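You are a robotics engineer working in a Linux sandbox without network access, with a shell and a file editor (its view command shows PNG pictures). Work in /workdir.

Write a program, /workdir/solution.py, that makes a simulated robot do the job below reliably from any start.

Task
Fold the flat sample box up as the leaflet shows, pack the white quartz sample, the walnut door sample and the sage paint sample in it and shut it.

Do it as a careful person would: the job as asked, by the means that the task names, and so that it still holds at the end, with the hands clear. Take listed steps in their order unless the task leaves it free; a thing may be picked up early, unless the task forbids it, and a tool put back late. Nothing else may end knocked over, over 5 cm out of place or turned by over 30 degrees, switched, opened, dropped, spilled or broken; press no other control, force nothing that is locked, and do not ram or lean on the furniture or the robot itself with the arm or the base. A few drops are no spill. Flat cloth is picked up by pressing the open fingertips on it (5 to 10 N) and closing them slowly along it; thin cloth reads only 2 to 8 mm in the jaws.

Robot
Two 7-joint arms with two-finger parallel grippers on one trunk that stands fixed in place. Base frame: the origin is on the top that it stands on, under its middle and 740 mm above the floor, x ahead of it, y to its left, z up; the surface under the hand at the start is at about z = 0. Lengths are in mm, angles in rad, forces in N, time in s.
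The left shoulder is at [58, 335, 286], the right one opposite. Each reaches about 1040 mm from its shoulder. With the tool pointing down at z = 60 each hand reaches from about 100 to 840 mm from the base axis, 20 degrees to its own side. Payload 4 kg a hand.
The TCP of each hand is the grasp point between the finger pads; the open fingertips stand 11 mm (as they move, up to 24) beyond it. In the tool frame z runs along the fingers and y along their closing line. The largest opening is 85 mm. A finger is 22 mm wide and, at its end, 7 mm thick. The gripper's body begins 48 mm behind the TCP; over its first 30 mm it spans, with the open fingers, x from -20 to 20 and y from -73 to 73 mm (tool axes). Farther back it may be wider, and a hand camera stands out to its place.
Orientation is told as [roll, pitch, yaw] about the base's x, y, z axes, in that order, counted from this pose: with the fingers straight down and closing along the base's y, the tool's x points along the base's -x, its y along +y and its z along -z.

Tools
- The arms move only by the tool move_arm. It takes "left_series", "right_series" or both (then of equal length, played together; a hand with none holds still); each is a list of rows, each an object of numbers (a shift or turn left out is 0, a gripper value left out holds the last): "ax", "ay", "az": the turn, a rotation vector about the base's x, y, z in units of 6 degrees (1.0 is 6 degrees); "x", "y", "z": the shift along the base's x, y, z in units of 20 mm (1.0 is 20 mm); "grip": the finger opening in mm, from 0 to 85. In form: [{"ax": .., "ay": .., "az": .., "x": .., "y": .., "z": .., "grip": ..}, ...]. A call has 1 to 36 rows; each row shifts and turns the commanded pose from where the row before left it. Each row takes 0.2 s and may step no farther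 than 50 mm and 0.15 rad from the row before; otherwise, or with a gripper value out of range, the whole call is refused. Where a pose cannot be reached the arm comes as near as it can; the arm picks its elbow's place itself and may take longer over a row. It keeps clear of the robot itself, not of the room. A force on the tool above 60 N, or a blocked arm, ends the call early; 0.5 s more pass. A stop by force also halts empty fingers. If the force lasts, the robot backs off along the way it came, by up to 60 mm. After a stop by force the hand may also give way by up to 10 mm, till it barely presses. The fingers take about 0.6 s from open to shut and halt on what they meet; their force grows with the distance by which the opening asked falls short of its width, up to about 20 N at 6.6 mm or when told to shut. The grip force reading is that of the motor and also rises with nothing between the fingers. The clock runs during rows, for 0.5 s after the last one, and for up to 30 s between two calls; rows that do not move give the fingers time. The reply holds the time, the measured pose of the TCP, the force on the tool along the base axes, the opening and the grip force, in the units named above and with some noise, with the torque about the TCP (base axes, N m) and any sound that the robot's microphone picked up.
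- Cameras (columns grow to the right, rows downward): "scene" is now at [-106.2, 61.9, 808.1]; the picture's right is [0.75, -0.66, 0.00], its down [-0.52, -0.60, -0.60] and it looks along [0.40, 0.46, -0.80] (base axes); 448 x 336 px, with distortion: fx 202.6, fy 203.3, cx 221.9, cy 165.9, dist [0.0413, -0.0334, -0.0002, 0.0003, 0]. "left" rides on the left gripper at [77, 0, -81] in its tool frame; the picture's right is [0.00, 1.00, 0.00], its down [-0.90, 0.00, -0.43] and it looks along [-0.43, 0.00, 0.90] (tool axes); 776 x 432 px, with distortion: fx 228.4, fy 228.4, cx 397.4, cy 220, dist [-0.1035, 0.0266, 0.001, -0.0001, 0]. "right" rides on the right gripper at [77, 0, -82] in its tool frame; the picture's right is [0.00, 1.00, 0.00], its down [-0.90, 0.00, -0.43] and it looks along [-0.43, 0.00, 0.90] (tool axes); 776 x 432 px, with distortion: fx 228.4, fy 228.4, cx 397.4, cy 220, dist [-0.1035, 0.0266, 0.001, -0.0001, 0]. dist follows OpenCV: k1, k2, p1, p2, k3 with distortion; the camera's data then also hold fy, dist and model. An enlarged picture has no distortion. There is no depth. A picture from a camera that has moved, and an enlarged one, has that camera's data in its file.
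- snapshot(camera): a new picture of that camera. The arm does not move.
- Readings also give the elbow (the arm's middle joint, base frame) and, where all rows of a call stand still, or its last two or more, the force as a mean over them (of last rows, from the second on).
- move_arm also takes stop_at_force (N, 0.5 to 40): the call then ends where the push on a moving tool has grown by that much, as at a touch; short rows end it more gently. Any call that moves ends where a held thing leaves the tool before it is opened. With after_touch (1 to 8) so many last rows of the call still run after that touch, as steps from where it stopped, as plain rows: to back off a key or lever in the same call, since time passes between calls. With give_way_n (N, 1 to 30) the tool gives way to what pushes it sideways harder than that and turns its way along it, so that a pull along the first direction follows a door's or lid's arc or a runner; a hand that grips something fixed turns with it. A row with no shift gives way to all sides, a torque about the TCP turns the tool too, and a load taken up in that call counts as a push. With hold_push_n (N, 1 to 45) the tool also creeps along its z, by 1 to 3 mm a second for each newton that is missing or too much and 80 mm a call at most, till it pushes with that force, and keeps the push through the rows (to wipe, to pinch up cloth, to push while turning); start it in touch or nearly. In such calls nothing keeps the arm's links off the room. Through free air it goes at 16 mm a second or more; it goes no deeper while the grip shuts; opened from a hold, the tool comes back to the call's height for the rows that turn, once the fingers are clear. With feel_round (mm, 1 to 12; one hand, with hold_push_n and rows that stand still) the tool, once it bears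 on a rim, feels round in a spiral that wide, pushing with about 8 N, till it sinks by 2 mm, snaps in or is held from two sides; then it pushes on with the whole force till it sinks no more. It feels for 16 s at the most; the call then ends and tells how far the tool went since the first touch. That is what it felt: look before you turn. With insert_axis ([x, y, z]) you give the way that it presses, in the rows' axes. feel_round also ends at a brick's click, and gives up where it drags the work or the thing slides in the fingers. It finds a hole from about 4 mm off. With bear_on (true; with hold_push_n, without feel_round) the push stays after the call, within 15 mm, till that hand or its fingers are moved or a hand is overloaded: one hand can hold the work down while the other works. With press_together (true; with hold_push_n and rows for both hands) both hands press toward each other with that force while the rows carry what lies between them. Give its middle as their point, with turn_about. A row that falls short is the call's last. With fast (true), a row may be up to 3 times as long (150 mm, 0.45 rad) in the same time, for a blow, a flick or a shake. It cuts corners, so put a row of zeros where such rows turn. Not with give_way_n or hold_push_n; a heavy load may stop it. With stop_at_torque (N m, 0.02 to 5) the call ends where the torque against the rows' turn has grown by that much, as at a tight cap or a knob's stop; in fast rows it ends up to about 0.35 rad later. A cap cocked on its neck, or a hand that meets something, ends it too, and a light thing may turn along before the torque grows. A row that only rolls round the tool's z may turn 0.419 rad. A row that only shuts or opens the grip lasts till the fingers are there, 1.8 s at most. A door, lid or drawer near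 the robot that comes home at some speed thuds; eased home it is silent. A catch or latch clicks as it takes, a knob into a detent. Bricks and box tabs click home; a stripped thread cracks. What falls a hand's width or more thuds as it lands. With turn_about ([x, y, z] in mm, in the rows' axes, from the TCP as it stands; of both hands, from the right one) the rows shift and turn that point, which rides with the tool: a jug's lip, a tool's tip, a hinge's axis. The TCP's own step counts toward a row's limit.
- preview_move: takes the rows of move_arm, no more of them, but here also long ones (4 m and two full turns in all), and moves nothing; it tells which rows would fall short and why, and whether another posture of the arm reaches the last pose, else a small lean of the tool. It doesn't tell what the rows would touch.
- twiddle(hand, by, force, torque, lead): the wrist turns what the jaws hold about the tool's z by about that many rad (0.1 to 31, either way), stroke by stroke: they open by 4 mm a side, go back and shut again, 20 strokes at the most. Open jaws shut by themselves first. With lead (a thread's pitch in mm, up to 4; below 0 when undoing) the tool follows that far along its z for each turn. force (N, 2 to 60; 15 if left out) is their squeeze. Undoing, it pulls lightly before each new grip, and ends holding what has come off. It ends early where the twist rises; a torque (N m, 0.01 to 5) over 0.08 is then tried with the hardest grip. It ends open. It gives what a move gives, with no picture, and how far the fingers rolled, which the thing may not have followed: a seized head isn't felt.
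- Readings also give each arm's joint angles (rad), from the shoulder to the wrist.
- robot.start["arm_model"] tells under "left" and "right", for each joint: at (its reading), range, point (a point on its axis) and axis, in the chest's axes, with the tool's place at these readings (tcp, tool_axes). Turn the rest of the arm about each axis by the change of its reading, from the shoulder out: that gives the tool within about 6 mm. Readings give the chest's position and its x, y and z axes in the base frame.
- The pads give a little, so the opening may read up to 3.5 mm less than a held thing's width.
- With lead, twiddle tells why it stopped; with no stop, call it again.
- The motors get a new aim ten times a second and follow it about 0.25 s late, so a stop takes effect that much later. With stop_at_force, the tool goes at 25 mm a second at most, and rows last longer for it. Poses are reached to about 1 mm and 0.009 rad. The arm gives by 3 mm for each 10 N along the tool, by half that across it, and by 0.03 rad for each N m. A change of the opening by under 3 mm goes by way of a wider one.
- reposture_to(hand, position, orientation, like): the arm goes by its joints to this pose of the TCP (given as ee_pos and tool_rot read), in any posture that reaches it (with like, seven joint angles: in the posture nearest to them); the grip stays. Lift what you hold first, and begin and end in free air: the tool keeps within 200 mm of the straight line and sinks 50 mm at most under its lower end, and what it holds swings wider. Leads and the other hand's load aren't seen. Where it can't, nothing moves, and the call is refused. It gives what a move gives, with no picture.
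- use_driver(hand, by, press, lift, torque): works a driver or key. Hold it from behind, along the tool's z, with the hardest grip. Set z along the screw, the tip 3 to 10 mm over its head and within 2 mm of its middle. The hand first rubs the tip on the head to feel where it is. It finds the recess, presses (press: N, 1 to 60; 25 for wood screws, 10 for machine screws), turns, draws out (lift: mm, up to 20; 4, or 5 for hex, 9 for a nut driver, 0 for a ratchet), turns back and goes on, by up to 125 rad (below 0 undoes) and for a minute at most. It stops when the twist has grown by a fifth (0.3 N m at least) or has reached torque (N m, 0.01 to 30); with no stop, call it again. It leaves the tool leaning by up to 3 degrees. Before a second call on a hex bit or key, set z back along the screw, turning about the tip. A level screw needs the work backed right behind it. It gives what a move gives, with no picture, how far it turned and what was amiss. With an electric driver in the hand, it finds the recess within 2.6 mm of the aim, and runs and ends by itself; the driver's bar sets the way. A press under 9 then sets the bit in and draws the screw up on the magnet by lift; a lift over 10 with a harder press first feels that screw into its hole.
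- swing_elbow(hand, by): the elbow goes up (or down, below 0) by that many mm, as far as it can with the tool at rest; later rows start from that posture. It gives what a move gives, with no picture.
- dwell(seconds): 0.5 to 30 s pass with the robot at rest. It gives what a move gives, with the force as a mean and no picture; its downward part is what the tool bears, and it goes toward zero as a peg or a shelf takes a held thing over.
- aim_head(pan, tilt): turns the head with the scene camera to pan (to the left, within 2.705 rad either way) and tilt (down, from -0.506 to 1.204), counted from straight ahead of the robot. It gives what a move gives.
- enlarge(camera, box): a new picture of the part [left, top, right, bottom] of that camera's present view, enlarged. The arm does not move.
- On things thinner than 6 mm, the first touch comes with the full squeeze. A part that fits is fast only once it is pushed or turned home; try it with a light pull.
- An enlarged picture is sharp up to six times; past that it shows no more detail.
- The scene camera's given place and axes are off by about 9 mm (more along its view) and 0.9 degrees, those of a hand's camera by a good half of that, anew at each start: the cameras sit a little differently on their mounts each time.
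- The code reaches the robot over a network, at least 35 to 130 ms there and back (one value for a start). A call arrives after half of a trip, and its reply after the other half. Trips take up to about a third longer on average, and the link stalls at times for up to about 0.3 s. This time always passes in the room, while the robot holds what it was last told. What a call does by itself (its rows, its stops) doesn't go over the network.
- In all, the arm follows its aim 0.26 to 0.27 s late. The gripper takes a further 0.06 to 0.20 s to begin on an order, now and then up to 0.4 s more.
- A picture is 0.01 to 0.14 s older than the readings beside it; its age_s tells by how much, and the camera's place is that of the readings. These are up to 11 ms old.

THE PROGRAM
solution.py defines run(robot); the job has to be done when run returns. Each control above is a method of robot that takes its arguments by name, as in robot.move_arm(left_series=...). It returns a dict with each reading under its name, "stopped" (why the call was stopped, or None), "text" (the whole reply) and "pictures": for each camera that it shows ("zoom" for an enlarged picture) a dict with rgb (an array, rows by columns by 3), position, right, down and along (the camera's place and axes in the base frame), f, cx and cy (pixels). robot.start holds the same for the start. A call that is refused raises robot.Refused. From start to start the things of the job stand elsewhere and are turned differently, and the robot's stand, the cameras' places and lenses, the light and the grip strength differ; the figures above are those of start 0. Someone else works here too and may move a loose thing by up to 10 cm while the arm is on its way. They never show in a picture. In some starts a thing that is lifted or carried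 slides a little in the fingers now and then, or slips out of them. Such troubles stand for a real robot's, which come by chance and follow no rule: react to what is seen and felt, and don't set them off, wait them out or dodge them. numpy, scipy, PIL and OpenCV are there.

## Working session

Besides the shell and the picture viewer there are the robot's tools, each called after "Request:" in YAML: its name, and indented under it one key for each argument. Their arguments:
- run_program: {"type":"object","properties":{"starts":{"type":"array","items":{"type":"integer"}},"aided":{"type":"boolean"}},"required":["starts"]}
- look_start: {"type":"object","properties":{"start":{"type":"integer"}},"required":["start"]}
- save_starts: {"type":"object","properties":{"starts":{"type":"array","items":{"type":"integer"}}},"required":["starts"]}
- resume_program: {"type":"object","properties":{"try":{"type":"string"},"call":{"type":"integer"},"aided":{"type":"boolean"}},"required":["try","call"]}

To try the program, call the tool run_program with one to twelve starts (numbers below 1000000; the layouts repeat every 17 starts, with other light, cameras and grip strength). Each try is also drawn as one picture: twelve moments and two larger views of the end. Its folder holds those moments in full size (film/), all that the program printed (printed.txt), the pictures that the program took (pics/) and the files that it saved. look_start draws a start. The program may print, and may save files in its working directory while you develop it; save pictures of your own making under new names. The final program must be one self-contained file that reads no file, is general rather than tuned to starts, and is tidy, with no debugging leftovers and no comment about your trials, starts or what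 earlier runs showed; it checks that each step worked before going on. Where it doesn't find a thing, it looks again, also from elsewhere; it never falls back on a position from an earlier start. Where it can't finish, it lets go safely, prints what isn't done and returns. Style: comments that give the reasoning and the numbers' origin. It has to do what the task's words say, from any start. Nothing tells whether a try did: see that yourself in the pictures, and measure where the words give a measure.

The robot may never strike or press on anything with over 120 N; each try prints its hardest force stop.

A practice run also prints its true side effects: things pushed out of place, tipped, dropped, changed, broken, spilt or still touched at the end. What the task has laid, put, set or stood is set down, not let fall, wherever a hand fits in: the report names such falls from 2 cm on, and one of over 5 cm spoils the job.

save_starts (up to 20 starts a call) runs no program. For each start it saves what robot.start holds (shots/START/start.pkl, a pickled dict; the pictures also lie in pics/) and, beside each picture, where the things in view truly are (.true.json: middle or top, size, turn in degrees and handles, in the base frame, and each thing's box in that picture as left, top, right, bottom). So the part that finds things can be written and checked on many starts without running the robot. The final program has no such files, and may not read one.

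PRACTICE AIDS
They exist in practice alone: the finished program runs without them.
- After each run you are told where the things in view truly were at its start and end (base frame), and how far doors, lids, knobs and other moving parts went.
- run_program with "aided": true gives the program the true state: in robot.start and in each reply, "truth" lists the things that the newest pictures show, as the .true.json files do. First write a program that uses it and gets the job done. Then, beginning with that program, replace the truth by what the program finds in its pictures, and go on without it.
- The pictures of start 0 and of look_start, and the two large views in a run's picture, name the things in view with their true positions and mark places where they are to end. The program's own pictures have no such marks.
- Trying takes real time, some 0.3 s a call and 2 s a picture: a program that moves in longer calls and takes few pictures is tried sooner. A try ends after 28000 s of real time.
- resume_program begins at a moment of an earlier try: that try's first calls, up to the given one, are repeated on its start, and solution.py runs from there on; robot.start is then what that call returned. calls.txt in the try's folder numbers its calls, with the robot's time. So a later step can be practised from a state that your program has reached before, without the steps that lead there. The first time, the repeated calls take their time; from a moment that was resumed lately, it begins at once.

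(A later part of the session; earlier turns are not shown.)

Request:
run_program:
  starts: [0,2,4,7,9,11]
  aided: true

```text
start 0: the program crashed; ended at 325 s after 83 calls; force stops 0; side effects: none; picture: runs/061_start0/film.png
truly, at the start (base frame, mm): flat sample box middle [279.0, 312.0, 2.0], turned 122.0 degrees; white quartz sample middle [404.0, 691.0, 10.0], turned 27.0 degrees; flat sample box inside top [277.0, 311.0, 3.0], turned 122.0 degrees; walnut door sample middle [567.0, 629.0, 10.0], turned -105.0 degrees; sage paint sample middle [572.0, 338.0, 10.0], turned -166.0 degrees; sample box leaflet middle [433.0, 34.0, 133.0], turned -127.0 degrees; flat sample box left back ear middle [238.0, 148.0, 2.0], turned to 0.0 degrees (shut 90.0, open 0.0); flat sample box left side middle [341.0, 213.0, 2.0], turned to 0.0 degrees (shut 90.0, open 0.0); flat sample box right front ear middle [321.0, 476.0, 2.0], turned to -0.0 degrees (shut 90.0, open 0.0); flat sample box left lid wing middle [130.0, 93.0, 2.0], turned to 0.0 degrees (shut 90.0, open 0.0); flat sample box inner wall middle [431.0, 407.0, 2.0], turned to 0.0 degrees (shut 90.0, open 0.0); flat sample box left front ear middle [445.0, 277.0, 2.0], turned to -0.0 degrees (shut 90.0, open 0.0); flat sample box wall top middle [407.0, 392.0, 2.0], turned to -0.0 degrees (shut 90.0, open 0.0); flat sample box front wall middle [383.0, 377.0, 2.0], turned to -0.0 degrees (shut 90.0, open 0.0); flat sample box back wall middle [175.0, 247.0, 2.0], turned to -0.0 degrees (shut 90.0, open 0.0); flat sample box lid middle [76.0, 185.0, 2.0], turned to 0.0 degrees (shut 90.0, open 0.0)
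truly, at the end (base frame, mm): flat sample box middle [279.0, 312.0, 2.0], turned 122.0 degrees; flat sample box inside top [277.0, 311.0, 3.0], turned 122.0 degrees; walnut door sample middle [567.0, 629.0, 10.0], turned -105.0 degrees; sage paint sample middle [572.0, 338.0, 10.0], turned -166.0 degrees; flat sample box left lid wing middle [130.0, 93.0, 2.0], turned to 0.0 degrees (shut 90.0, open 0.0); flat sample box lid middle [76.0, 185.0, 2.0], turned to 0.0 degrees (shut 90.0, open 0.0); flat sample box left back ear middle [238.0, 148.0, 2.0], turned to 0.0 degrees (shut 90.0, open 0.0); flat sample box lid flap middle [-20.0, 126.0, 2.0], turned to 0.0 degrees (shut 90.0, open 0.0); flat sample box back wall middle [175.0, 247.0, 2.0], turned to -0.0 degrees (shut 90.0, open 0.0); flat sample box right lid wing middle [16.0, 274.0, 2.0], turned to 0.0 degrees (shut 90.0, open 0.0); sample box leaflet middle [433.0, 34.0, 133.0], turned -127.0 degrees; flat sample box left side middle [341.0, 213.0, 2.0], turned to 0.0 degrees (shut 90.0, open 0.0); flat sample box right back ear middle [114.0, 347.0, 2.0], turned to 0.0 degrees (shut 90.0, open 0.0); flat sample box inner wall middle [431.0, 407.0, 2.0], turned to 0.0 degrees (shut 90.0, open 0.0); flat sample box wall top middle [407.0, 392.0, 2.0], turned to -0.0 degrees (shut 90.0, open 0.0); flat sample box front wall middle [383.0, 377.0, 2.0], turned to -0.0 degrees (shut 90.0, open 0.0)
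truly, parts that move: flat sample box left back ear turns from 90 (shut) to 0 (open) degrees: 0 at the start, 0 to 0 on the way, 0 at the end; flat sample box left side turns from 90 (shut) to 0 (open) degrees: 0 at the start, 0 to 0 on the way, 0 at the end; flat sample box right front ear turns from 90 (shut) to 0 (open) degrees: -0 at the start, -0 to -0 on the way, -0 at the end; flat sample box left lid wing turns from 90 (shut) to 0 (open) degrees: 0 at the start, 0 to 0 on the way, 0 at the end; flat sample box inner wall turns from 90 (shut) to 0 (open) degrees: 0 at the start, 0 to 0 on the way, 0 at the end; flat sample box left front ear turns from 90 (shut) to 0 (open) degrees: -0 at the start, -0 to -0 on the way, -0 at the end; flat sample box wall top turns from 90 (shut) to 0 (open) degrees: -0 at the start, -0 to -0 on the way, -0 at the end; flat sample box front wall turns from 90 (shut) to 0 (open) degrees: -0 at the start, -0 to -0 on the way, -0 at the end
Traceback (most recent call last):
  File "solution.py", line 2747, in run
    setup(job)
    ~~~~~^^^^^
  File "solution.py", line 2817, in setup
    t0 = time.process_time(); job.survey(); e = job.seen
                              ~~~~~~~~~~^^
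  File "solution.py", line 2096, in survey
    self.find_sample(name, taken, far[-3:])
    ~~~~~~~~~~~~~~~~^^^^^^^^^^^^^^^^^^^^^^^
  File "solution.py", line 2123, in find_sample
    raise Trouble(f"the {name} is not to be found")
<run_path>.Trouble: the white quartz sample is not to be found

start 2: the program ran to its end; ended at 761 s after 370 calls; force stops 0; side effects: sample box is still touched; picture: runs/061_start2/film.png
truly, at the start (base frame, mm): flat sample box middle [281.0, 279.0, 2.0], turned 120.0 degrees; white quartz sample middle [613.0, 469.0, 10.0], turned 138.0 degrees; flat sample box inside top [279.0, 278.0, 3.0], turned 120.0 degrees; walnut door sample middle [466.0, 532.0, 10.0], turned -146.0 degrees; sage paint sample middle [548.0, 257.0, 10.0], turned 127.0 degrees; sample box leaflet middle [348.0, -45.0, 133.0], turned -130.0 degrees; flat sample box left side middle [340.0, 178.0, 2.0], turned to 0.0 degrees (shut 90.0, open 0.0); flat sample box left back ear middle [235.0, 116.0, 2.0], turned to 0.0 degrees (shut 90.0, open 0.0); flat sample box left front ear middle [445.0, 240.0, 2.0], turned to -0.0 degrees (shut 90.0, open 0.0); flat sample box right front ear middle [327.0, 442.0, 2.0], turned to -0.0 degrees (shut 90.0, open 0.0); flat sample box wall top middle [411.0, 355.0, 2.0], turned to -0.0 degrees (shut 90.0, open 0.0); flat sample box inner wall middle [435.0, 370.0, 2.0], turned to 0.0 degrees (shut 90.0, open 0.0); flat sample box left lid wing middle [126.0, 63.0, 2.0], turned to 0.0 degrees (shut 90.0, open 0.0); flat sample box front wall middle [386.0, 341.0, 2.0], turned to -0.0 degrees (shut 90.0, open 0.0); flat sample box back wall middle [175.0, 217.0, 2.0], turned to -0.0 degrees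 (shut 90.0, open 0.0); flat sample box right side middle [221.0, 380.0, 2.0], turned to 0.0 degrees (shut 90.0, open 0.0)
truly, at the end (base frame, mm): flat sample box middle [322.0, 308.0, 1.0], turned -61.0 degrees; flat sample box inside top [324.0, 309.0, 3.0], turned -61.0 degrees; walnut door sample middle [501.0, 750.0, 10.0], turned -146.0 degrees; sage paint sample middle [700.0, 549.0, 10.0], turned 127.0 degrees; flat sample box inner wall middle [229.0, 256.0, 61.0], turned to 42.9 degrees (shut 90.0, open 0.0); flat sample box wall top middle [210.0, 245.0, 44.0], turned to 52.6 degrees (shut 90.0, open 0.0); flat sample box right side middle [367.0, 228.0, 27.0], turned to 90.1 degrees (shut 90.0, open 0.0); flat sample box front wall middle [224.0, 253.0, 21.0], turned to 50.1 degrees (shut 90.0, open 0.0); flat sample box left side middle [277.0, 388.0, 27.0], turned to 89.9 degrees (shut 90.0, open 0.0); flat sample box right front ear middle [271.0, 208.0, 27.0], turned to 89.2 degrees (shut 90.0, open 0.0); flat sample box left front ear middle [209.0, 316.0, 27.0], turned to 87.2 degrees (shut 90.0, open 0.0); flat sample box right back ear middle [436.0, 299.0, 27.0], turned to 86.5 degrees (shut 90.0, open 0.0); flat sample box left back ear middle [374.0, 409.0, 27.0], turned to 87.7 degrees (shut 90.0, open 0.0); flat sample box back wall middle [429.0, 368.0, 2.0], turned to 0.2 degrees (shut 90.0, open 0.0); flat sample box lid middle [531.0, 425.0, 2.0], turned to -0.2 degrees (shut 90.0, open 0.0); flat sample box right lid wing middle [586.0, 333.0, 2.0], turned to 0.0 degrees (shut 90.0, open 0.0)
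truly, parts that move: flat sample box left side turns from 90 (shut) to 0 (open) degrees: 0 at the start, 0 to 160.6 on the way, 89.9 at the end; flat sample box left back ear turns from 90 (shut) to 0 (open) degrees: 0 at the start, -77.3 to 152.2 on the way, 87.7 at the end; flat sample box left front ear turns from 90 (shut) to 0 (open) degrees: -0 at the start, -77.3 to 146.6 on the way, 87.2 at the end; flat sample box right front ear turns from 90 (shut) to 0 (open) degrees: -0 at the start, -77.7 to 156.9 on the way, 89.2 at the end; flat sample box wall top turns from 90 (shut) to 0 (open) degrees: -0 at the start, -1 to 96.8 on the way, 52.6 at the end; flat sample box inner wall turns from 90 (shut) to 0 (open) degrees: 0 at the start, -1.1 to 78.1 on the way, 42.9 at the end; flat sample box left lid wing turns from 90 (shut) to 0 (open) degrees: 0 at the start, 0 to 0.1 on the way, 0.1 at the end; flat sample box front wall turns from 90 (shut) to 0 (open) degrees: -0 at the start, -0 to 89.8 on the way, 50.1 at the end
SURVEY t=109 cpu=61 leaf [-1.3 -1.2 -0.1] box [-0.9 -0.3  0.4] [-5.  -2.3  1. ] [-2.7 -4.7 -2. ] [-8.1  7.1  0.5] [956. 348. 260. 436.]

start 4: the program ran to its end; ended at 674 s after 320 calls; force stops 0; side effects: none; picture: runs/061_start4/film.png
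truly, at the start (base frame, mm): flat sample box middle [317.0, 380.0, 2.0], turned 113.0 degrees; white quartz sample middle [366.0, 665.0, 10.0], turned 52.0 degrees; flat sample box inside top [316.0, 379.0, 3.0], turned 113.0 degrees; walnut door sample middle [523.0, 580.0, 10.0], turned 104.0 degrees; sage paint sample middle [668.0, 421.0, 10.0], turned 148.0 degrees; sample box leaflet middle [493.0, 70.0, 133.0], turned -131.0 degrees; flat sample box right front ear middle [383.0, 536.0, 2.0], turned to -0.0 degrees (shut 90.0, open 0.0); flat sample box front wall middle [430.0, 428.0, 2.0], turned to -0.0 degrees (shut 90.0, open 0.0); flat sample box wall top middle [456.0, 440.0, 2.0], turned to -0.0 degrees (shut 90.0, open 0.0); flat sample box right side middle [271.0, 487.0, 2.0], turned to 0.0 degrees (shut 90.0, open 0.0); flat sample box inner wall middle [482.0, 451.0, 2.0], turned to 0.0 degrees (shut 90.0, open 0.0); flat sample box left back ear middle [252.0, 224.0, 2.0], turned to 0.0 degrees (shut 90.0, open 0.0); flat sample box left side middle [364.0, 272.0, 2.0], turned to 0.0 degrees (shut 90.0, open 0.0); flat sample box left front ear middle [476.0, 321.0, 2.0], turned to -0.0 degrees (shut 90.0, open 0.0); flat sample box right back ear middle [159.0, 439.0, 2.0], turned to 0.0 degrees (shut 90.0, open 0.0); flat sample box back wall middle [205.0, 331.0, 2.0], turned to -0.0 degrees (shut 90.0, open 0.0)
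truly, at the end (base frame, mm): flat sample box middle [290.0, 364.0, 2.0], turned -7.0 degrees; white quartz sample middle [525.0, 775.0, 10.0], turned 52.0 degrees; flat sample box inside top [290.0, 366.0, 3.0], turned -7.0 degrees; walnut door sample middle [523.0, 580.0, 10.0], turned 104.0 degrees; sage paint sample middle [668.0, 421.0, 10.0], turned 148.0 degrees; flat sample box left side middle [200.0, 375.0, 27.0], turned to 91.9 degrees (shut 90.0, open 0.0); flat sample box inner wall middle [268.0, 186.0, 2.0], turned to -1.1 degrees (shut 90.0, open 0.0); flat sample box right side middle [380.0, 353.0, 27.0], turned to 89.9 degrees (shut 90.0, open 0.0); flat sample box wall top middle [271.0, 214.0, 3.0], turned to -1.1 degrees (shut 90.0, open 0.0); flat sample box left back ear middle [239.0, 464.0, 26.0], turned to 89.8 degrees (shut 90.0, open 0.0); flat sample box left front ear middle [217.0, 278.0, 26.0], turned to 88.1 degrees (shut 90.0, open 0.0); flat sample box right back ear middle [363.0, 449.0, 27.0], turned to 90.6 degrees (shut 90.0, open 0.0); flat sample box right front ear middle [340.0, 264.0, 27.0], turned to 89.3 degrees (shut 90.0, open 0.0); flat sample box front wall middle [275.0, 243.0, 2.0], turned to 1.1 degrees (shut 90.0, open 0.0); flat sample box back wall middle [304.0, 486.0, 2.0], turned to 0.1 degrees (shut 90.0, open 0.0); sample box leaflet middle [493.0, 70.0, 133.0], turned -131.0 degrees
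truly, parts that move: flat sample box right front ear turns from 90 (shut) to 0 (open) degrees: -0 at the start, -77.9 to 154.5 on the way, 89.3 at the end; flat sample box front wall turns from 90 (shut) to 0 (open) degrees: -0 at the start, -0 to 13.3 on the way, 1.1 at the end; flat sample box wall top turns from 90 (shut) to 0 (open) degrees: -0 at the start, -1.1 to 12.4 on the way, -1.1 at the end; flat sample box right side turns from 90 (shut) to 0 (open) degrees: 0 at the start, 0 to 160.8 on the way, 89.9 at the end; flat sample box inner wall turns from 90 (shut) to 0 (open) degrees: 0 at the start, -1.2 to 11.3 on the way, -1.1 at the end; flat sample box left back ear turns from 90 (shut) to 0 (open) degrees: 0 at the start, -77 to 154.9 on the way, 89.8 at the end; flat sample box left side turns from 90 (shut) to 0 (open) degrees: 0 at the start, 0 to 160.5 on the way, 91.9 at the end; flat sample box left front ear turns from 90 (shut) to 0 (open) degrees: -0 at the start, -77.1 to 152.4 on the way, 88.1 at the end
SURVEY t=147 cpu=74 leaf [-0.7 -0.6 -0.3] box [0.1 0.2 0.5] [-0.7 -1.6  0.5] [-3.1 -0.7  2.5] [-4.1 -1.1  3.5] [996. 300. 260. 436.]

start 7: the program ran to its end; ended at 622 s after 314 calls; force stops 0; side effects: none; picture: runs/061_start7/film.png
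truly, at the start (base frame, mm): flat sample box middle [268.0, 349.0, 2.0], turned 128.0 degrees; white quartz sample middle [459.0, 538.0, 10.0], turned 54.0 degrees; flat sample box inside top [266.0, 348.0, 3.0], turned 128.0 degrees; walnut door sample middle [350.0, 639.0, 10.0], turned -130.0 degrees; sage paint sample middle [638.0, 297.0, 10.0], turned -149.0 degrees; flat sample box inner wall middle [409.0, 460.0, 2.0], turned to 0.0 degrees (shut 90.0, open 0.0); sample box leaflet middle [358.0, -58.0, 133.0], turned -142.0 degrees; flat sample box wall top middle [387.0, 442.0, 2.0], turned to -0.0 degrees (shut 90.0, open 0.0); flat sample box front wall middle [364.0, 425.0, 2.0], turned to -0.0 degrees (shut 90.0, open 0.0); flat sample box right front ear middle [292.0, 517.0, 2.0], turned to -0.0 degrees (shut 90.0, open 0.0); flat sample box left front ear middle [436.0, 332.0, 2.0], turned to -0.0 degrees (shut 90.0, open 0.0); flat sample box left back ear middle [244.0, 182.0, 2.0], turned to 0.0 degrees (shut 90.0, open 0.0); flat sample box left side middle [340.0, 257.0, 2.0], turned to 0.0 degrees (shut 90.0, open 0.0); flat sample box right side middle [196.0, 442.0, 2.0], turned to 0.0 degrees (shut 90.0, open 0.0); flat sample box left lid wing middle [142.0, 115.0, 2.0], turned to 0.0 degrees (shut 90.0, open 0.0); flat sample box back wall middle [171.0, 274.0, 2.0], turned to -0.0 degrees (shut 90.0, open 0.0)
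truly, at the end (base frame, mm): flat sample box middle [302.0, 369.0, 2.0], turned 9.0 degrees; white quartz sample middle [725.0, 424.0, 10.0], turned 54.0 degrees; flat sample box inside top [301.0, 370.0, 3.0], turned 9.0 degrees; walnut door sample middle [626.0, 526.0, 10.0], turned -130.0 degrees; sage paint sample middle [638.0, 297.0, 10.0], turned -149.0 degrees; flat sample box left side middle [212.0, 354.0, 27.0], turned to 91.9 degrees (shut 90.0, open 0.0); flat sample box right side middle [392.0, 383.0, 27.0], turned to 89.6 degrees (shut 90.0, open 0.0); flat sample box inner wall middle [330.0, 191.0, 2.0], turned to -0.9 degrees (shut 90.0, open 0.0); flat sample box left back ear middle [225.0, 451.0, 26.0], turned to 89.0 degrees (shut 90.0, open 0.0); flat sample box left front ear middle [256.0, 266.0, 26.0], turned to 89.0 degrees (shut 90.0, open 0.0); flat sample box right back ear middle [349.0, 469.0, 27.0], turned to 92.8 degrees (shut 90.0, open 0.0); flat sample box wall top middle [326.0, 220.0, 2.0], turned to -0.9 degrees (shut 90.0, open 0.0); flat sample box right front ear middle [378.0, 285.0, 27.0], turned to 87.2 degrees (shut 90.0, open 0.0); flat sample box back wall middle [282.0, 489.0, 2.0], turned to 0.1 degrees (shut 90.0, open 0.0); flat sample box front wall middle [321.0, 248.0, 2.0], turned to 0.9 degrees (shut 90.0, open 0.0); sample box leaflet middle [358.0, -58.0, 133.0], turned -142.0 degrees
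truly, parts that move: flat sample box inner wall turns from 90 (shut) to 0 (open) degrees: 0 at the start, -1.1 to 13.3 on the way, -0.9 at the end; flat sample box wall top turns from 90 (shut) to 0 (open) degrees: -0 at the start, -1.1 to 14.4 on the way, -0.9 at the end; flat sample box front wall turns from 90 (shut) to 0 (open) degrees: -0 at the start, -0 to 14.8 on the way, 0.9 at the end; flat sample box right front ear turns from 90 (shut) to 0 (open) degrees: -0 at the start, -71.2 to 151.3 on the way, 87.2 at the end; flat sample box left front ear turns from 90 (shut) to 0 (open) degrees: -0 at the start, -77.1 to 153.2 on the way, 89 at the end; flat sample box left back ear turns from 90 (shut) to 0 (open) degrees: 0 at the start, -77 to 154.8 on the way, 89 at the end; flat sample box left side turns from 90 (shut) to 0 (open) degrees: 0 at the start, 0 to 160.6 on the way, 91.9 at the end; flat sample box right side turns from 90 (shut) to 0 (open) degrees: 0 at the start, 0 to 158.8 on the way, 89.6 at the end
SURVEY t=96 cpu=61 leaf [ 0.2 -1.3 -0.2] box [ 0.9  0.5 -0.2] [-3.  -4.  -1.5] [ -7.3 -21.7   0.5] [-0.7  0.4 -3. ] [900. 396. 260. 436.]

start 9: the program ran to its end; ended at 1158 s after 526 calls; force stops 0; side effects: none; picture: runs/061_start9/film.png
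truly, at the start (base frame, mm): flat sample box middle [312.0, 362.0, 2.0], turned 108.0 degrees; white quartz sample middle [632.0, 616.0, 10.0], turned -45.0 degrees; flat sample box inside top [310.0, 361.0, 3.0], turned 108.0 degrees; walnut door sample middle [423.0, 663.0, 10.0], turned 16.0 degrees; sage paint sample middle [600.0, 354.0, 10.0], turned -135.0 degrees; sample box leaflet middle [364.0, 30.0, 133.0], turned -142.0 degrees; flat sample box right front ear middle [392.0, 511.0, 2.0], turned to -0.0 degrees (shut 90.0, open 0.0); flat sample box wall top middle [456.0, 408.0, 2.0], turned to -0.0 degrees (shut 90.0, open 0.0); flat sample box front wall middle [428.0, 399.0, 2.0], turned to -0.0 degrees (shut 90.0, open 0.0); flat sample box inner wall middle [483.0, 417.0, 2.0], turned to 0.0 degrees (shut 90.0, open 0.0); flat sample box right side middle [276.0, 473.0, 2.0], turned to 0.0 degrees (shut 90.0, open 0.0); flat sample box left front ear middle [465.0, 288.0, 2.0], turned to -0.0 degrees (shut 90.0, open 0.0); flat sample box left side middle [348.0, 250.0, 2.0], turned to 0.0 degrees (shut 90.0, open 0.0); flat sample box left back ear middle [233.0, 213.0, 2.0], turned to 0.0 degrees (shut 90.0, open 0.0); flat sample box right back ear middle [160.0, 435.0, 2.0], turned to 0.0 degrees (shut 90.0, open 0.0); flat sample box back wall middle [196.0, 324.0, 2.0], turned to -0.0 degrees (shut 90.0, open 0.0)
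truly, at the end (base frame, mm): flat sample box inside top [567.0, 378.0, 3.0], turned 97.0 degrees; flat sample box wall top middle [661.0, 389.0, 53.0], turned to 87.9 degrees (shut 90.0, open 0.0); flat sample box lid flap middle [653.0, 388.0, 37.0], turned to 88.6 degrees (shut 90.0, open 0.0); flat sample box lid middle [561.0, 377.0, 55.0], turned to 90.8 degrees (shut 90.0, open 0.0); flat sample box inner wall middle [658.0, 388.0, 28.0], turned to 91.3 degrees (shut 90.0, open 0.0); flat sample box front wall middle [665.0, 389.0, 27.0], turned to 89.4 degrees (shut 90.0, open 0.0); flat sample box right lid wing middle [556.0, 461.0, 36.0], turned to 99.9 degrees (shut 90.0, open 0.0); flat sample box left lid wing middle [575.0, 295.0, 36.0], turned to 99.9 degrees (shut 90.0, open 0.0); flat sample box right side middle [558.0, 469.0, 27.0], turned to 89.9 degrees (shut 90.0, open 0.0); flat sample box left side middle [579.0, 288.0, 27.0], turned to 91.2 degrees (shut 90.0, open 0.0); flat sample box back wall middle [471.0, 367.0, 27.0], turned to 87.5 degrees (shut 90.0, open 0.0); flat sample box right back ear middle [468.0, 430.0, 27.0], turned to 89.5 degrees (shut 90.0, open 0.0); sample box leaflet middle [364.0, 30.0, 133.0], turned -142.0 degrees
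truly, parts that move: flat sample box right front ear turns from 90 (shut) to 0 (open) degrees: -0 at the start, -78.1 to 155.9 on the way, 89.6 at the end; flat sample box wall top turns from 90 (shut) to 0 (open) degrees: -0 at the start, -0.9 to 89.4 on the way, 87.9 at the end; flat sample box front wall turns from 90 (shut) to 0 (open) degrees: -0 at the start, -0 to 90.5 on the way, 89.4 at the end; flat sample box inner wall turns from 90 (shut) to 0 (open) degrees: 0 at the start, -0.9 to 103.4 on the way, 91.3 at the end; flat sample box right side turns from 90 (shut) to 0 (open) degrees: 0 at the start, 0 to 160.8 on the way, 89.9 at the end; flat sample box left front ear turns from 90 (shut) to 0 (open) degrees: -0 at the start, -76.8 to 154.1 on the way, 89.6 at the end; flat sample box left side turns from 90 (shut) to 0 (open) degrees: 0 at the start, 0 to 160.5 on the way, 91.2 at the end; flat sample box left back ear turns from 90 (shut) to 0 (open) degrees: 0 at the start, -76.8 to 156.6 on the way, 90.5 at the end
SURVEY t=154 cpu=68 leaf [ 0.6 -1.4 -0.2] box [-0.  -1.  -0.3] [-0.7 -3.3 -2. ] [ 1.6 -4.4 -3. ] [-4.7 -4.1 -2. ] [996. 300. 260. 436.]

start 11: the program ran to its end; ended at 296 s after 146 calls; force stops 0; side effects: none; picture: runs/061_start11/film.png
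truly, at the start (base frame, mm): flat sample box middle [286.0, 342.0, 2.0], turned 140.0 degrees; white quartz sample middle [338.0, 626.0, 10.0], turned 53.0 degrees; flat sample box inside top [285.0, 341.0, 3.0], turned 140.0 degrees; walnut door sample middle [481.0, 609.0, 10.0], turned 148.0 degrees; sage paint sample middle [537.0, 470.0, 10.0], turned 136.0 degrees; sample box leaflet middle [423.0, 71.0, 133.0], turned -131.0 degrees; flat sample box inner wall middle [402.0, 479.0, 2.0], turned to 0.0 degrees (shut 90.0, open 0.0); flat sample box wall top middle [384.0, 457.0, 2.0], turned to -0.0 degrees (shut 90.0, open 0.0); flat sample box left back ear middle [297.0, 174.0, 2.0], turned to 0.0 degrees (shut 90.0, open 0.0); flat sample box front wall middle [365.0, 435.0, 2.0], turned to -0.0 degrees (shut 90.0, open 0.0); flat sample box left lid wing middle [211.0, 88.0, 2.0], turned to 0.0 degrees (shut 90.0, open 0.0); flat sample box left front ear middle [455.0, 360.0, 2.0], turned to -0.0 degrees (shut 90.0, open 0.0); flat sample box left side middle [376.0, 266.0, 2.0], turned to 0.0 degrees (shut 90.0, open 0.0); flat sample box right front ear middle [276.0, 511.0, 2.0], turned to -0.0 degrees (shut 90.0, open 0.0); flat sample box back wall middle [207.0, 249.0, 2.0], turned to -0.0 degrees (shut 90.0, open 0.0); flat sample box lid middle [131.0, 160.0, 2.0], turned to 0.0 degrees (shut 90.0, open 0.0)
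truly, at the end (base frame, mm): flat sample box middle [315.0, 426.0, 2.0], turned 117.0 degrees; white quartz sample middle [338.0, 626.0, 10.0], turned 53.0 degrees; flat sample box inside top [313.0, 425.0, 3.0], turned 117.0 degrees; walnut door sample middle [526.0, 775.0, 10.0], turned 148.0 degrees; sage paint sample middle [725.0, 250.0, 10.0], turned 136.0 degrees; flat sample box right side middle [274.0, 507.0, 27.0], turned to 91.9 degrees (shut 90.0, open 0.0); flat sample box right back ear middle [163.0, 465.0, 27.0], turned to -26.5 degrees (shut 90.0, open 0.0); flat sample box back wall middle [206.0, 371.0, 2.0], turned to 0.4 degrees (shut 90.0, open 0.0); flat sample box left side middle [367.0, 321.0, 3.0], turned to 4.3 degrees (shut 90.0, open 0.0); flat sample box left back ear middle [258.0, 267.0, 4.0], turned to 0.2 degrees (shut 90.0, open 0.0); sample box leaflet middle [423.0, 71.0, 133.0], turned -131.0 degrees; flat sample box right front ear middle [369.0, 575.0, 28.0], turned to -40.6 degrees (shut 90.0, open 0.0); flat sample box front wall middle [424.0, 480.0, 2.0], turned to 0.4 degrees (shut 90.0, open 0.0); flat sample box left front ear middle [477.0, 376.0, 4.0], turned to 0.2 degrees (shut 90.0, open 0.0); flat sample box lid middle [101.0, 319.0, 2.0], turned to -0.4 degrees (shut 90.0, open 0.0); flat sample box right lid wing middle [50.0, 413.0, 2.0], turned to 0.2 degrees (shut 90.0, open 0.0)
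truly, parts that move: flat sample box inner wall turns from 90 (shut) to 0 (open) degrees: 0 at the start, 0 to 0 on the way, 0 at the end; flat sample box wall top turns from 90 (shut) to 0 (open) degrees: -0 at the start, -0 to -0 on the way, 0 at the end; flat sample box left back ear turns from 90 (shut) to 0 (open) degrees: 0 at the start, 0 to 0.2 on the way, 0.2 at the end; flat sample box front wall turns from 90 (shut) to 0 (open) degrees: -0 at the start, -0 to 0.4 on the way, 0.4 at the end; flat sample box left lid wing turns from 90 (shut) to 0 (open) degrees: 0 at the start, 0 to 0.2 on the way, 0.2 at the end; flat sample box left front ear turns from 90 (shut) to 0 (open) degrees: -0 at the start, -0 to 0.2 on the way, 0.2 at the end; flat sample box left side turns from 90 (shut) to 0 (open) degrees: 0 at the start, 0 to 13.3 on the way, 4.3 at the end; flat sample box right front ear turns from 90 (shut) to 0 (open) degrees: -0 at the start, -77.8 to -0 on the way, -40.6 at the end
SURVEY t=95 cpu=62 leaf [-1.8 -0.6 -0.1] box [-0.3 -0.1 -0.4] [-124.7 -126.6   -4. ] [-2.4 -3.1  0. ] [-10.4 -15.3   1. ] [996. 300. 260. 436.]
```

```bash
cd /workdir; cat dev/log.sh; for k in 11 4; do echo "#### $k"; grep -n "TROUBLE\|REFUSED\|LEAFLET\|slide\|HEARD" runs/061_start$k/log.txt | cut -c1-170; done; echo; grep -n -A32 "^== 1 " runs/061_start11/log.txt | cut -c1-170 | head -60
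```

```text
#!/bin/bash
# usage: log.sh [width] [run number]
n=${2:-$(ls /workdir/runs | tail -1 | cut -d_ -f1)}
for d in /workdir/runs/${n}_*/; do echo "## $d"; cut -c1-${1:-220} $d/log.txt; tail -20 $d/printed.txt; done
#### 11
26:TROUBLE its edge slips off the fingertips
39:   slide [280. 337.  49.] [320. 417.  26.] 10 1
54:TROUBLE its edge slips off the fingertips
59:TROUBLE there is no place to put the white quartz sample aside
64:TROUBLE there is no place to put the white quartz sample aside
#### 4
45:   slide [314. 378.  23.] [274. 398. -75.] 25 1
72:TROUBLE the arms cannot get at it
77:   slide [271. 394. -74.] [291. 374. -96.] 7 1
103:TROUBLE its edge slips off the fingertips
119:TROUBLE its edge slips off the fingertips
135:TROUBLE its edge slips off the fingertips

37:== 1 crease left side
38-   score None
39-   slide [280. 337.  49.] [320. 417.  26.] 10 1
40-  205 grasped l tip=336,33,6 e=0,0,1 F=0,0,0 w=48 oF=0,0,0  lfe=0 lid=0 rbe=-34 rs=93 box=[290. 331.  50.]t0
41-  211 down l tip=492,106,6 e=0,0,0 F=0,0,1 w=48 oF=-1,0,0  rbe=-33 rfe=-41
42-  225 grasped l tip=265,-101,4 e=0,-2,-1 F=0,1,0 w=48 oF=0,0,0  rs=92
43-  232 down l tip=217,-387,5 e=0,0,0 F=1,0,0 w=48 oF=0,0,-1  
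44-  245 gripped l tip=45,90,26 e=0,0,0 F=0,0,0 w=3 oF=0,1,-1  bw=0 rbe=-32 rs=90 box=[291. 330.  50.]t0
45-  248 slid l tip=162,97,25 e=0,0,-1 F=0,1,0 w=3 oF=0,-1,-1  rbe=-26 box=[321. 416.  26.]t0
46-  264 bear l tip=-49,47,10 e=0,0,0 F=1,2,40 w=0 oF=0,0,0  bw=0 rs=85 box=[321. 416.  27.]t0
47-   way right (50, 12, 1)
48-  271 bear l tip=-49,42,11 e=0,0,0 F=2,-1,40 w=0 oF=0,0,0  rs=91
49-  277 edge r tip=-49,-153,1 e=0,0,0 F=1,0,1 w=0 oF=3,0,40  rs=92
50-  279 lift r tip=-49,-152,3 e=3,-13,-3 F=0,-15,0 w=0 oF=2,-1,39  bw=1 rs=93 box=[321. 417.  27.]t1
51-  280 lift r tip=-50,-145,8 e=1,-6,-3 F=0,-8,-2 w=0 oF=2,-3,38  ls=5 rs=102 box=[317. 423.  27.]t1
52-  281 lift r tip=-51,-142,17 e=2,-12,-4 F=1,-12,-2 w=0 oF=0,-1,41  ls=13 box=[316. 424.  27.]t1
53-  283 lift r tip=-55,-122,28 e=-1,0,-1 F=1,-1,0 w=0 oF=0,-2,37  bw=0 ls=4 rs=105 box=[315. 426.  27.]t0
54-TROUBLE its edge slips off the fingertips
55-  284 trouble l tip=-50,40,9 e=-1,-2,-2 F=1,-3,40 w=0 oF=0,0,-1  rs=106
56-  284 trouble r tip=-49,-168,33 e=0,1,0 F=0,0,-1 w=0 oF=1,-3,40  
57:== 1 crease left side
58-   score 51.0
59-TROUBLE there is no place to put the white quartz sample aside
60-  287 trouble l tip=-51,32,66 e=0,0,0 F=1,0,0 w=0 oF=0,0,0  rs=92
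61-  287 trouble r tip=-49,-180,78 e=0,0,0 F=0,0,0 w=0 oF=1,0,0  
62:== 1 crease left side
63-   score 51.0
64-TROUBLE there is no place to put the white quartz sample aside
65-  289 trouble l tip=-52,30,78 e=-1,-1,0 F=0,0,0 w=0 oF=1,0,0  
66-  289 trouble r tip=-49,-180,78 e=0,0,0 F=1,0,0 w=0 oF=0,0,0  
67-
```

```bash
cd /workdir && sed -n 13,36p runs/061_start11/log.txt | cut -c1-150; echo "#### 4"; sed -n 82,120p runs/061_start4/log.txt | cut -c1-150; echo "#### 7"; grep -n "TROUBLE\|REFUSED\|LEAFLET\|slide\|HEARD" runs/061_start7/log.txt | cut -c1-170; grep -A14 "^== 8" runs/061_start7/log.txt | head -16 | cut -c1-150; echo "#### 2"; grep -n "TROUBLE\|REFUSED\|LEAFLET\|slide\|HEARD" runs/061_start2/log.txt | cut -c1-170
```

```text
{'scene': array([-1.6, -0.8,  3. ,  0.4, -0.1, -0.6]), 'left': array([ 1.2, -4.4, -4.4, -0.3, -0. , -0.2]), 'right': array([ 1. , -2. ,  5.6, -0.2,  0
== 0 crease right side
   score 57.0
  128 bear r tip=-50,-46,2 e=0,0,0 F=-1,0,34 w=0 oF=0,0,-1  box=[286. 342.  50.]t0
   way left (0, 24, 1)
  136 bear r tip=-50,-46,2 e=0,0,0 F=2,-8,34 w=0 oF=2,0,0  
  141 edge l tip=-1,154,2 e=0,0,0 F=1,1,0 w=0 oF=2,-9,34  
  143 lift l tip=-1,153,2 e=0,4,-1 F=-1,14,1 w=0 oF=1,-8,35  
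  144 lift l tip=-1,153,7 e=0,4,0 F=0,15,-1 w=0 oF=2,-8,34  rs=6
  146 lift l tip=0,151,15 e=1,4,-1 F=0,15,-1 w=0 oF=1,-8,35  rs=15
  147 lift l tip=0,147,25 e=1,3,0 F=0,14,2 w=0 oF=1,-9,35  rs=27 box=[287. 342.  49.]t0
  148 lift l tip=0,142,33 e=1,3,1 F=1,14,4 w=0 oF=2,-9,35  rs=38
  150 lift l tip=0,130,38 e=1,-1,0 F=0,0,1 w=0 oF=2,-9,34  rbe=-1 rs=16
TROUBLE its edge slips off the fingertips
  151 trouble l tip=0,169,41 e=1,-1,-1 F=1,0,0 w=0 oF=0,-9,35  
  151 trouble r tip=-50,-46,2 e=0,0,0 F=0,-9,35 w=0 oF=1,0,0  
== 0 crease right side
   score None
  161 bear r tip=-50,-46,2 e=0,0,0 F=1,1,36 w=0 oF=1,0,0  fw=0 wt=0 box=[278. 339.  50.]t0
   way left (0, 24, 1)
  165 bear r tip=-50,-46,2 e=0,0,0 F=-2,-8,37 w=0 oF=0,0,0  
  173 deepest l tip=-1,70,22 e=0,3,9 F=1,8,26 w=0 oF=-4,-9,38  iw=0 rbe=-24 rfe=-24 rs=146 box=[280. 337.  49.]t0
  178 creased l tip=-1,70,13 e=0,0,0 F=2,-3,25 w=0 oF=-5,-9,37  rbe=-78 rfe=-78 rs=161
  180 done l tip=-1,102,102 e=0,0,0 F=0,0,0 w=0 oF=-3,-9,37  rbe=-52 rfe=-49 rs=150
#### 4
  509 deepest l tip=-64,-65,28 e=0,0,0 F=0,0,0 w=0 oF=0,0,31  lbe=154 ls=84
  511 done l tip=-100,-55,78 e=1,1,0 F=0,0,0 w=0 oF=0,0,32  lbe=90 ls=83 rfe=89
== 7 stand left side
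   score 59.0
  534 bear r tip=0,0,5 e=0,0,0 F=1,-2,26 w=0 oF=-1,0,0  box=[290. 370. -96.]t0
   way left (55, 24, -1)
  538 pushed l tip=-54,-100,33 e=1,-3,1 F=-3,-11,0 w=0 oF=1,-1,27  ls=92 box=[291. 369. -97.]t0
  540 done l tip=-53,-119,81 e=1,0,0 F=0,1,0 w=0 oF=1,0,27  
== 8 crease front wall
   score 62.0
  568 bear l tip=-1,1,5 e=0,0,0 F=-1,1,42 w=0 oF=0,0,0  box=[291. 366. -97.]t0
   way right (0, 12, 1)
  584 bear l tip=-1,1,5 e=0,0,0 F=-9,0,41 w=0 oF=0,0,1  
  589 edge r tip=215,0,1 e=0,0,0 F=1,0,-1 w=0 oF=-9,0,41  
  591 lift r tip=215,0,1 e=4,1,-1 F=6,0,0 w=0 oF=-9,0,40  
  592 lift r tip=214,0,6 e=5,1,-2 F=8,0,0 w=0 oF=-10,1,40  fw=2 iw=1 wt=1
  593 lift r tip=213,0,15 e=4,1,-2 F=7,0,0 w=0 oF=-8,1,41  fw=5 iw=3 wt=3
  595 lift r tip=211,0,25 e=3,1,-1 F=7,0,0 w=0 oF=-9,0,41  fw=7 iw=6 wt=6
  596 lift r tip=208,0,35 e=3,1,-1 F=6,0,2 w=0 oF=-9,0,41  fw=11 iw=8 wt=9
  598 lift r tip=204,0,44 e=3,1,0 F=7,-1,1 w=0 oF=-8,0,41  fw=13 iw=11 wt=12
  599 lift r tip=196,-1,53 e=0,0,1 F=0,-1,0 w=0 oF=-7,0,41  fw=1 iw=-1 wt=-1
TROUBLE its edge slips off the fingertips
  600 trouble l tip=0,1,4 e=0,0,0 F=-7,1,41 w=0 oF=0,0,0  
  600 trouble r tip=230,0,58 e=0,0,1 F=0,0,0 w=0 oF=-7,1,41  
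== 8 crease front wall
   score 62.0
  614 bear l tip=0,0,5 e=0,0,0 F=0,2,38 w=0 oF=-1,0,0  box=[290. 366. -97.]t0
   way right (0, -12, 1)
  618 bear l tip=0,0,4 e=0,0,0 F=-9,0,39 w=0 oF=0,0,-1  box=[290. 365. -97.]t0
  624 edge r tip=215,0,1 e=0,0,0 F=1,0,0 w=0 oF=-9,0,39  
  626 lift r tip=215,0,1 e=4,0,-2 F=8,0,0 w=0 oF=-9,0,38  fw=0 iw=-0 wt=-0
  627 lift r tip=215,0,6 e=4,0,-1 F=6,1,0 w=0 oF=-10,-1,39  fw=2 iw=1 wt=1
  628 lift r tip=214,0,16 e=4,0,-2 F=8,1,0 w=0 oF=-9,0,39  fw=5 iw=3 wt=4
  630 lift r tip=211,0,25 e=3,0,-1 F=7,0,2 w=0 oF=-10,1,40  fw=7 iw=6 wt=7
  631 lift r tip=209,0,34 e=3,0,-2 F=6,0,1 w=0 oF=-9,0,39  fw=11 iw=8 wt=8
  633 lift r tip=204,0,44 e=3,0,-1 F=8,1,0 w=0 oF=-7,1,41  fw=13 iw=10 wt=11
  634 lift r tip=197,1,52 e=0,0,-1 F=0,-1,0 w=0 oF=-7,0,42  fw=1 iw=-1 wt=-1
TROUBLE its edge slips off the fingertips
  635 trouble l tip=0,0,5 e=0,0,0 F=-8,-1,41 w=0 oF=1,0,0  
#### 7
28:TROUBLE its edge slips off the fingertips
56:   slide [264. 338.  32.] [304. 378. -81.] 29 1
106:TROUBLE its edge slips off the fingertips
122:TROUBLE its edge slips off the fingertips
138:TROUBLE its edge slips off the fingertips
== 8 crease front wall
   score 69.0
   way right (40, 0, 1)
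  532 bear l tip=1,0,5 e=0,0,0 F=-7,-1,40 w=0 oF=0,0,0  
  538 edge r tip=218,-40,0 e=0,0,0 F=0,0,0 w=0 oF=-8,-1,40  
  539 lift r tip=218,-40,1 e=5,0,-2 F=8,0,0 w=0 oF=-8,-1,40  
  540 lift r tip=218,-40,6 e=5,0,-2 F=6,-2,0 w=0 oF=-7,-1,40  fw=2 iw=0 wt=1
  542 lift r tip=217,-40,16 e=5,0,-1 F=7,0,0 w=0 oF=-7,-1,40  fw=4 iw=3 wt=4
  543 lift r tip=215,-40,25 e=5,0,-2 F=8,-1,1 w=0 oF=-7,-1,41  fw=6 iw=7 wt=7
  545 lift r tip=212,-40,34 e=4,0,-1 F=7,0,2 w=0 oF=-7,-2,40  fw=9 iw=9 wt=10
  546 lift r tip=208,-40,44 e=4,0,0 F=6,0,1 w=0 oF=-7,-2,41  fw=13 iw=10 wt=11
  547 lift r tip=203,-40,52 e=3,0,-1 F=6,-2,1 w=0 oF=-8,0,41  fw=15 iw=13 wt=14
  549 lift r tip=193,-40,60 e=0,0,0 F=0,0,-1 w=0 oF=-8,-1,41  fw=1 iw=-1 wt=-1
TROUBLE its edge slips off the fingertips
  550 trouble l tip=1,0,5 e=0,0,0 F=-8,-1,40 w=0 oF=1,-1,0  
--
#### 2
28:TROUBLE its edge slips off the fingertips
41:   slide [279. 274.  29.] [379. 394.  14.] 12 1
43:TROUBLE the jaws did not shut on the white quartz sample
48:   slide [287. 267.  30.] [367. 367.  -0.] 13 1
111:TROUBLE its edge slips off the fingertips
129:TROUBLE its edge slips off the fingertips
153:   slide [365. 348.  -1.] [ 325.  308. -151.] 40 1
```

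```bash
cd /workdir && grep -A20 "^== 8" runs/061_start9/log.txt | cut -c1-130; echo; sed -n 130,200p runs/061_start2/log.txt | cut -c1-150;  grep -n "TROUBLE\|REFUSED\|LEAFLET\|slide\|HEARD\|^==" runs/061_start9/log.txt | cut -c1-100 | tr '\n' ';'
```

```text
== 8 crease front wall
   score 61.0
  548 bear r tip=0,0,8 e=0,0,0 F=-2,0,22 w=0 oF=0,0,1  box=[424. 376.  15.]t0
   way left (0, 12, 1)
  557 bear r tip=0,0,8 e=0,0,0 F=-6,-1,22 w=0 oF=1,1,0  
  563 edge l tip=215,0,1 e=0,0,0 F=0,1,0 w=0 oF=-5,0,23  iw=0 wt=0
  564 lift l tip=215,0,1 e=4,-1,1 F=6,-1,0 w=0 oF=-4,0,23  
  566 lift l tip=214,0,6 e=4,1,0 F=5,0,0 w=0 oF=-4,0,23  fw=2 iw=0 wt=1
  568 lift l tip=213,0,15 e=5,0,1 F=9,0,1 w=0 oF=-5,-1,23  fw=4 iw=3 wt=4
  569 lift l tip=211,0,25 e=4,1,1 F=7,1,-1 w=0 oF=-4,-1,23  fw=7 iw=6 wt=6
  570 lift l tip=208,0,34 e=3,1,1 F=7,1,0 w=0 oF=-6,-2,23  fw=10 iw=8 wt=9
  572 lift l tip=204,0,43 e=3,0,1 F=7,0,1 w=0 oF=-5,-2,23  fw=12 iw=11 wt=12
  573 lift l tip=196,-1,49 e=0,0,-1 F=1,1,0 w=0 oF=-5,-1,22  fw=1 iw=-1 wt=-1
TROUBLE its edge slips off the fingertips
  575 trouble l tip=229,0,52 e=-1,0,-1 F=0,-1,0 w=0 oF=-6,-1,22  
  575 trouble r tip=0,0,8 e=0,0,0 F=-6,-1,22 w=0 oF=0,-1,0  
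== 8 crease front wall
   score 61.0
  585 bear r tip=0,0,7 e=0,0,0 F=-1,-2,22 w=0 oF=0,0,-1  box=[424. 372.  15.]t0
   way left (0, 12, 1)
  589 bear r tip=0,0,7 e=0,0,0 F=-5,0,22 w=0 oF=0,0,-1  
  595 edge l tip=215,-1,1 e=0,0,0 F=0,0,-1 w=0 oF=-5,0,22  iw=0 wt=0
  596 lift l tip=215,-1,1 e=4,0,2 F=8,1,0 w=0 oF=-4,0,22  fw=0
  598 lift l tip=215,0,6 e=2,0,1 F=5,-1,-1 w=0 oF=-4,0,22  fw=3 iw=1 wt=1
  599 lift l tip=214,0,15 e=4,0,1 F=7,-1,0 w=0 oF=-4,0,22  fw=5 iw=3 wt=3
  601 lift l tip=212,0,24 e=3,-1,1 F=7,-1,0 w=0 oF=-5,1,22  fw=8 iw=6 wt=6
  602 lift l tip=209,0,34 e=3,0,1 F=5,-1,0 w=0 oF=-4,0,23  fw=11 iw=7 wt=8
  604 lift l tip=205,0,42 e=3,-1,2 F=6,-1,1 w=0 oF=-3,1,22  fw=13 iw=11 wt=12
  605 lift l tip=200,0,50 e=4,0,2 F=7,-1,3 w=0 oF=-4,0,22  fw=15 iw=13 wt=15
  607 lift l tip=194,0,58 e=3,0,2 F=5,-1,1 w=0 oF=-5,0,23  fw=20 iw=14
  608 lift l tip=187,0,66 e=3,0,2 F=5,-1,1 w=0 oF=-4,0,22  fw=22 wt=21
  610 lift l tip=179,0,70 e=2,-1,2 F=4,0,3 w=0 oF=-5,1,22  wt=31
  611 lift l tip=171,0,75 e=1,0,1 F=2,-1,1 w=0 oF=-4,0,22  fw=24 wt=38
  621 deepest l tip=119,-1,92 e=0,-1,-1 F=2,1,0 w=0 oF=-4,0,22  fw=67 iw=7 lfe=89 wt=30 box=[425. 373.  15.]t0
  623 done l tip=220,0,89 e=-1,0,0 F=0,0,0 w=0 oF=-6,0,23  fw=30 iw=1 wt=16
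== 9 roll front wall
   score None

  596 trouble l tip=238,39,61 e=1,0,0 F=1,-1,0 w=0 oF=-5,1,26  box=[364. 353.  -1.]t0
  596 trouble r tip=0,0,5 e=0,0,0 F=-5,1,26 w=0 oF=1,-1,0  
== 8 crease front wall
   score 67.0
  605 bear r tip=-1,0,5 e=0,0,0 F=-1,0,26 w=0 oF=1,0,-1  box=[365. 348.  -1.]t0
   way left (-40, -12, 1)
  609 bear r tip=-1,0,5 e=0,0,0 F=-4,-1,26 w=0 oF=0,0,0  
  614 edge l tip=217,40,2 e=0,0,0 F=0,1,1 w=0 oF=-4,1,26  iw=0 wt=0
  616 lift l tip=217,40,1 e=4,0,0 F=6,1,0 w=0 oF=-5,1,26  fw=0
  617 lift l tip=217,40,6 e=4,-1,0 F=7,1,0 w=0 oF=-5,1,26  fw=2 iw=1 wt=1
  618 lift l tip=216,40,15 e=4,-1,0 F=7,-1,0 w=0 oF=-5,1,26  fw=4 iw=3 wt=4
  620 lift l tip=214,40,25 e=3,-1,1 F=7,0,1 w=0 oF=-6,0,26  fw=7 iw=6 wt=7
  621 lift l tip=211,40,35 e=3,-1,1 F=6,-2,1 w=0 oF=-5,-1,27  fw=9 iw=9 wt=9
  622 lift l tip=207,40,43 e=3,-1,1 F=6,0,1 w=0 oF=-5,0,26  fw=12 iw=11 wt=12
  624 lift l tip=202,40,52 e=3,-1,1 F=7,0,1 w=0 oF=-4,0,26  fw=14 iw=13 wt=14
  625 lift l tip=196,40,59 e=2,-1,0 F=5,0,2 w=0 oF=-5,0,27  fw=16 iw=14 wt=20
  627 lift l tip=190,40,65 e=2,0,0 F=4,1,2 w=0 oF=-5,1,26  fw=18 wt=24
  628 lift l tip=181,40,71 e=1,0,0 F=4,-1,1 w=0 oF=-6,0,27  wt=35
  630 lift l tip=172,40,75 e=1,0,-1 F=2,1,1 w=0 oF=-4,0,26  fw=20 wt=43
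  639 deepest l tip=118,39,92 e=-1,-1,0 F=2,1,2 w=0 oF=-5,1,26  fw=64 iw=8 lfe=88 ls=89 wt=36
  641 done l tip=219,42,87 e=0,0,0 F=1,0,0 w=0 oF=-5,0,27  fw=28 iw=1 lfe=85 wt=19
== 9 roll front wall
   score 11.0
   slide [365. 348.  -1.] [ 325.  308. -151.] 40 1
  686 grasped l tip=295,107,4 e=1,-1,-1 F=0,-1,0 w=48 oF=0,1,1  box=[365. 343.  -1.]t0
  692 down l tip=362,-87,4 e=0,0,0 F=0,0,-3 w=48 oF=1,0,0  
  704 gripped l tip=0,91,24 e=0,0,0 F=1,1,-1 w=3 oF=1,1,-1  rs=90 box=[366. 342.  -1.]t0
  713 slid l tip=6,-114,24 e=0,0,0 F=0,1,0 w=3 oF=-1,0,0  bw=0 fw=27 box=[ 322.  308. -151.]t0
  723 bear l tip=-1,1,7 e=0,0,0 F=-2,0,41 w=0 oF=1,0,0  
   way right (0, 0, 1)
  748 rolled r tip=87,-1,14 e=-5,-1,7 F=-5,-1,7 w=22 oF=-1,0,40  fw=89 iw=71 lfe=90 ls=90 rfe=90 wt=91
  751 squeezed r tip=88,-1,14 e=-5,-1,7 F=-4,-1,6 w=20 oF=-2,0,40  iw=78 wt=86
  755 done r tip=92,1,85 e=0,1,1 F=0,1,0 w=30 oF=-2,0,41  fw=50 iw=43 lfe=87 rfe=89 wt=53
rbe=86
5:REFUSED left [181. 537. 434.] [-105.  -35.    0.  175.    0.  150. -260.] from [  69.  -70.   56. ;15:== 0 crease right side;33:== 1 crease left side;48:== 2 ear right back ear;50:   slide [309. 360.  16.] [429. 380.  16.] 10 1;57:== 3 ear right front ear;62:== 4 stand right side;67:== 5 ear left front ear;72:== 6 ear left back ear;78:== 7 stand left side;84:== 8 crease front wall;97:TROUBLE its edge slips off the fingertips;100:== 8 crease front wall;119:== 9 roll front wall;121:   slide [425. 373.  15.] [305. 393. -98.] 30 1;131:== 10 seat front wall;134:      HEARD 742 heard: click, click;137:== 11 crease lid flap;139:   slide [300. 385. -98.] [580. 385.   7.] 33 1;154:== 12 crease left lid wing;168:== 13 crease right lid wing;182:== 14 lift back wall;189:== 15 upright back wall;195:== 16 pack white quartz sample;199:== 17 pack walnut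 door sample;203:== 18 pack sage paint sample;207:== 19 shut lid;
```

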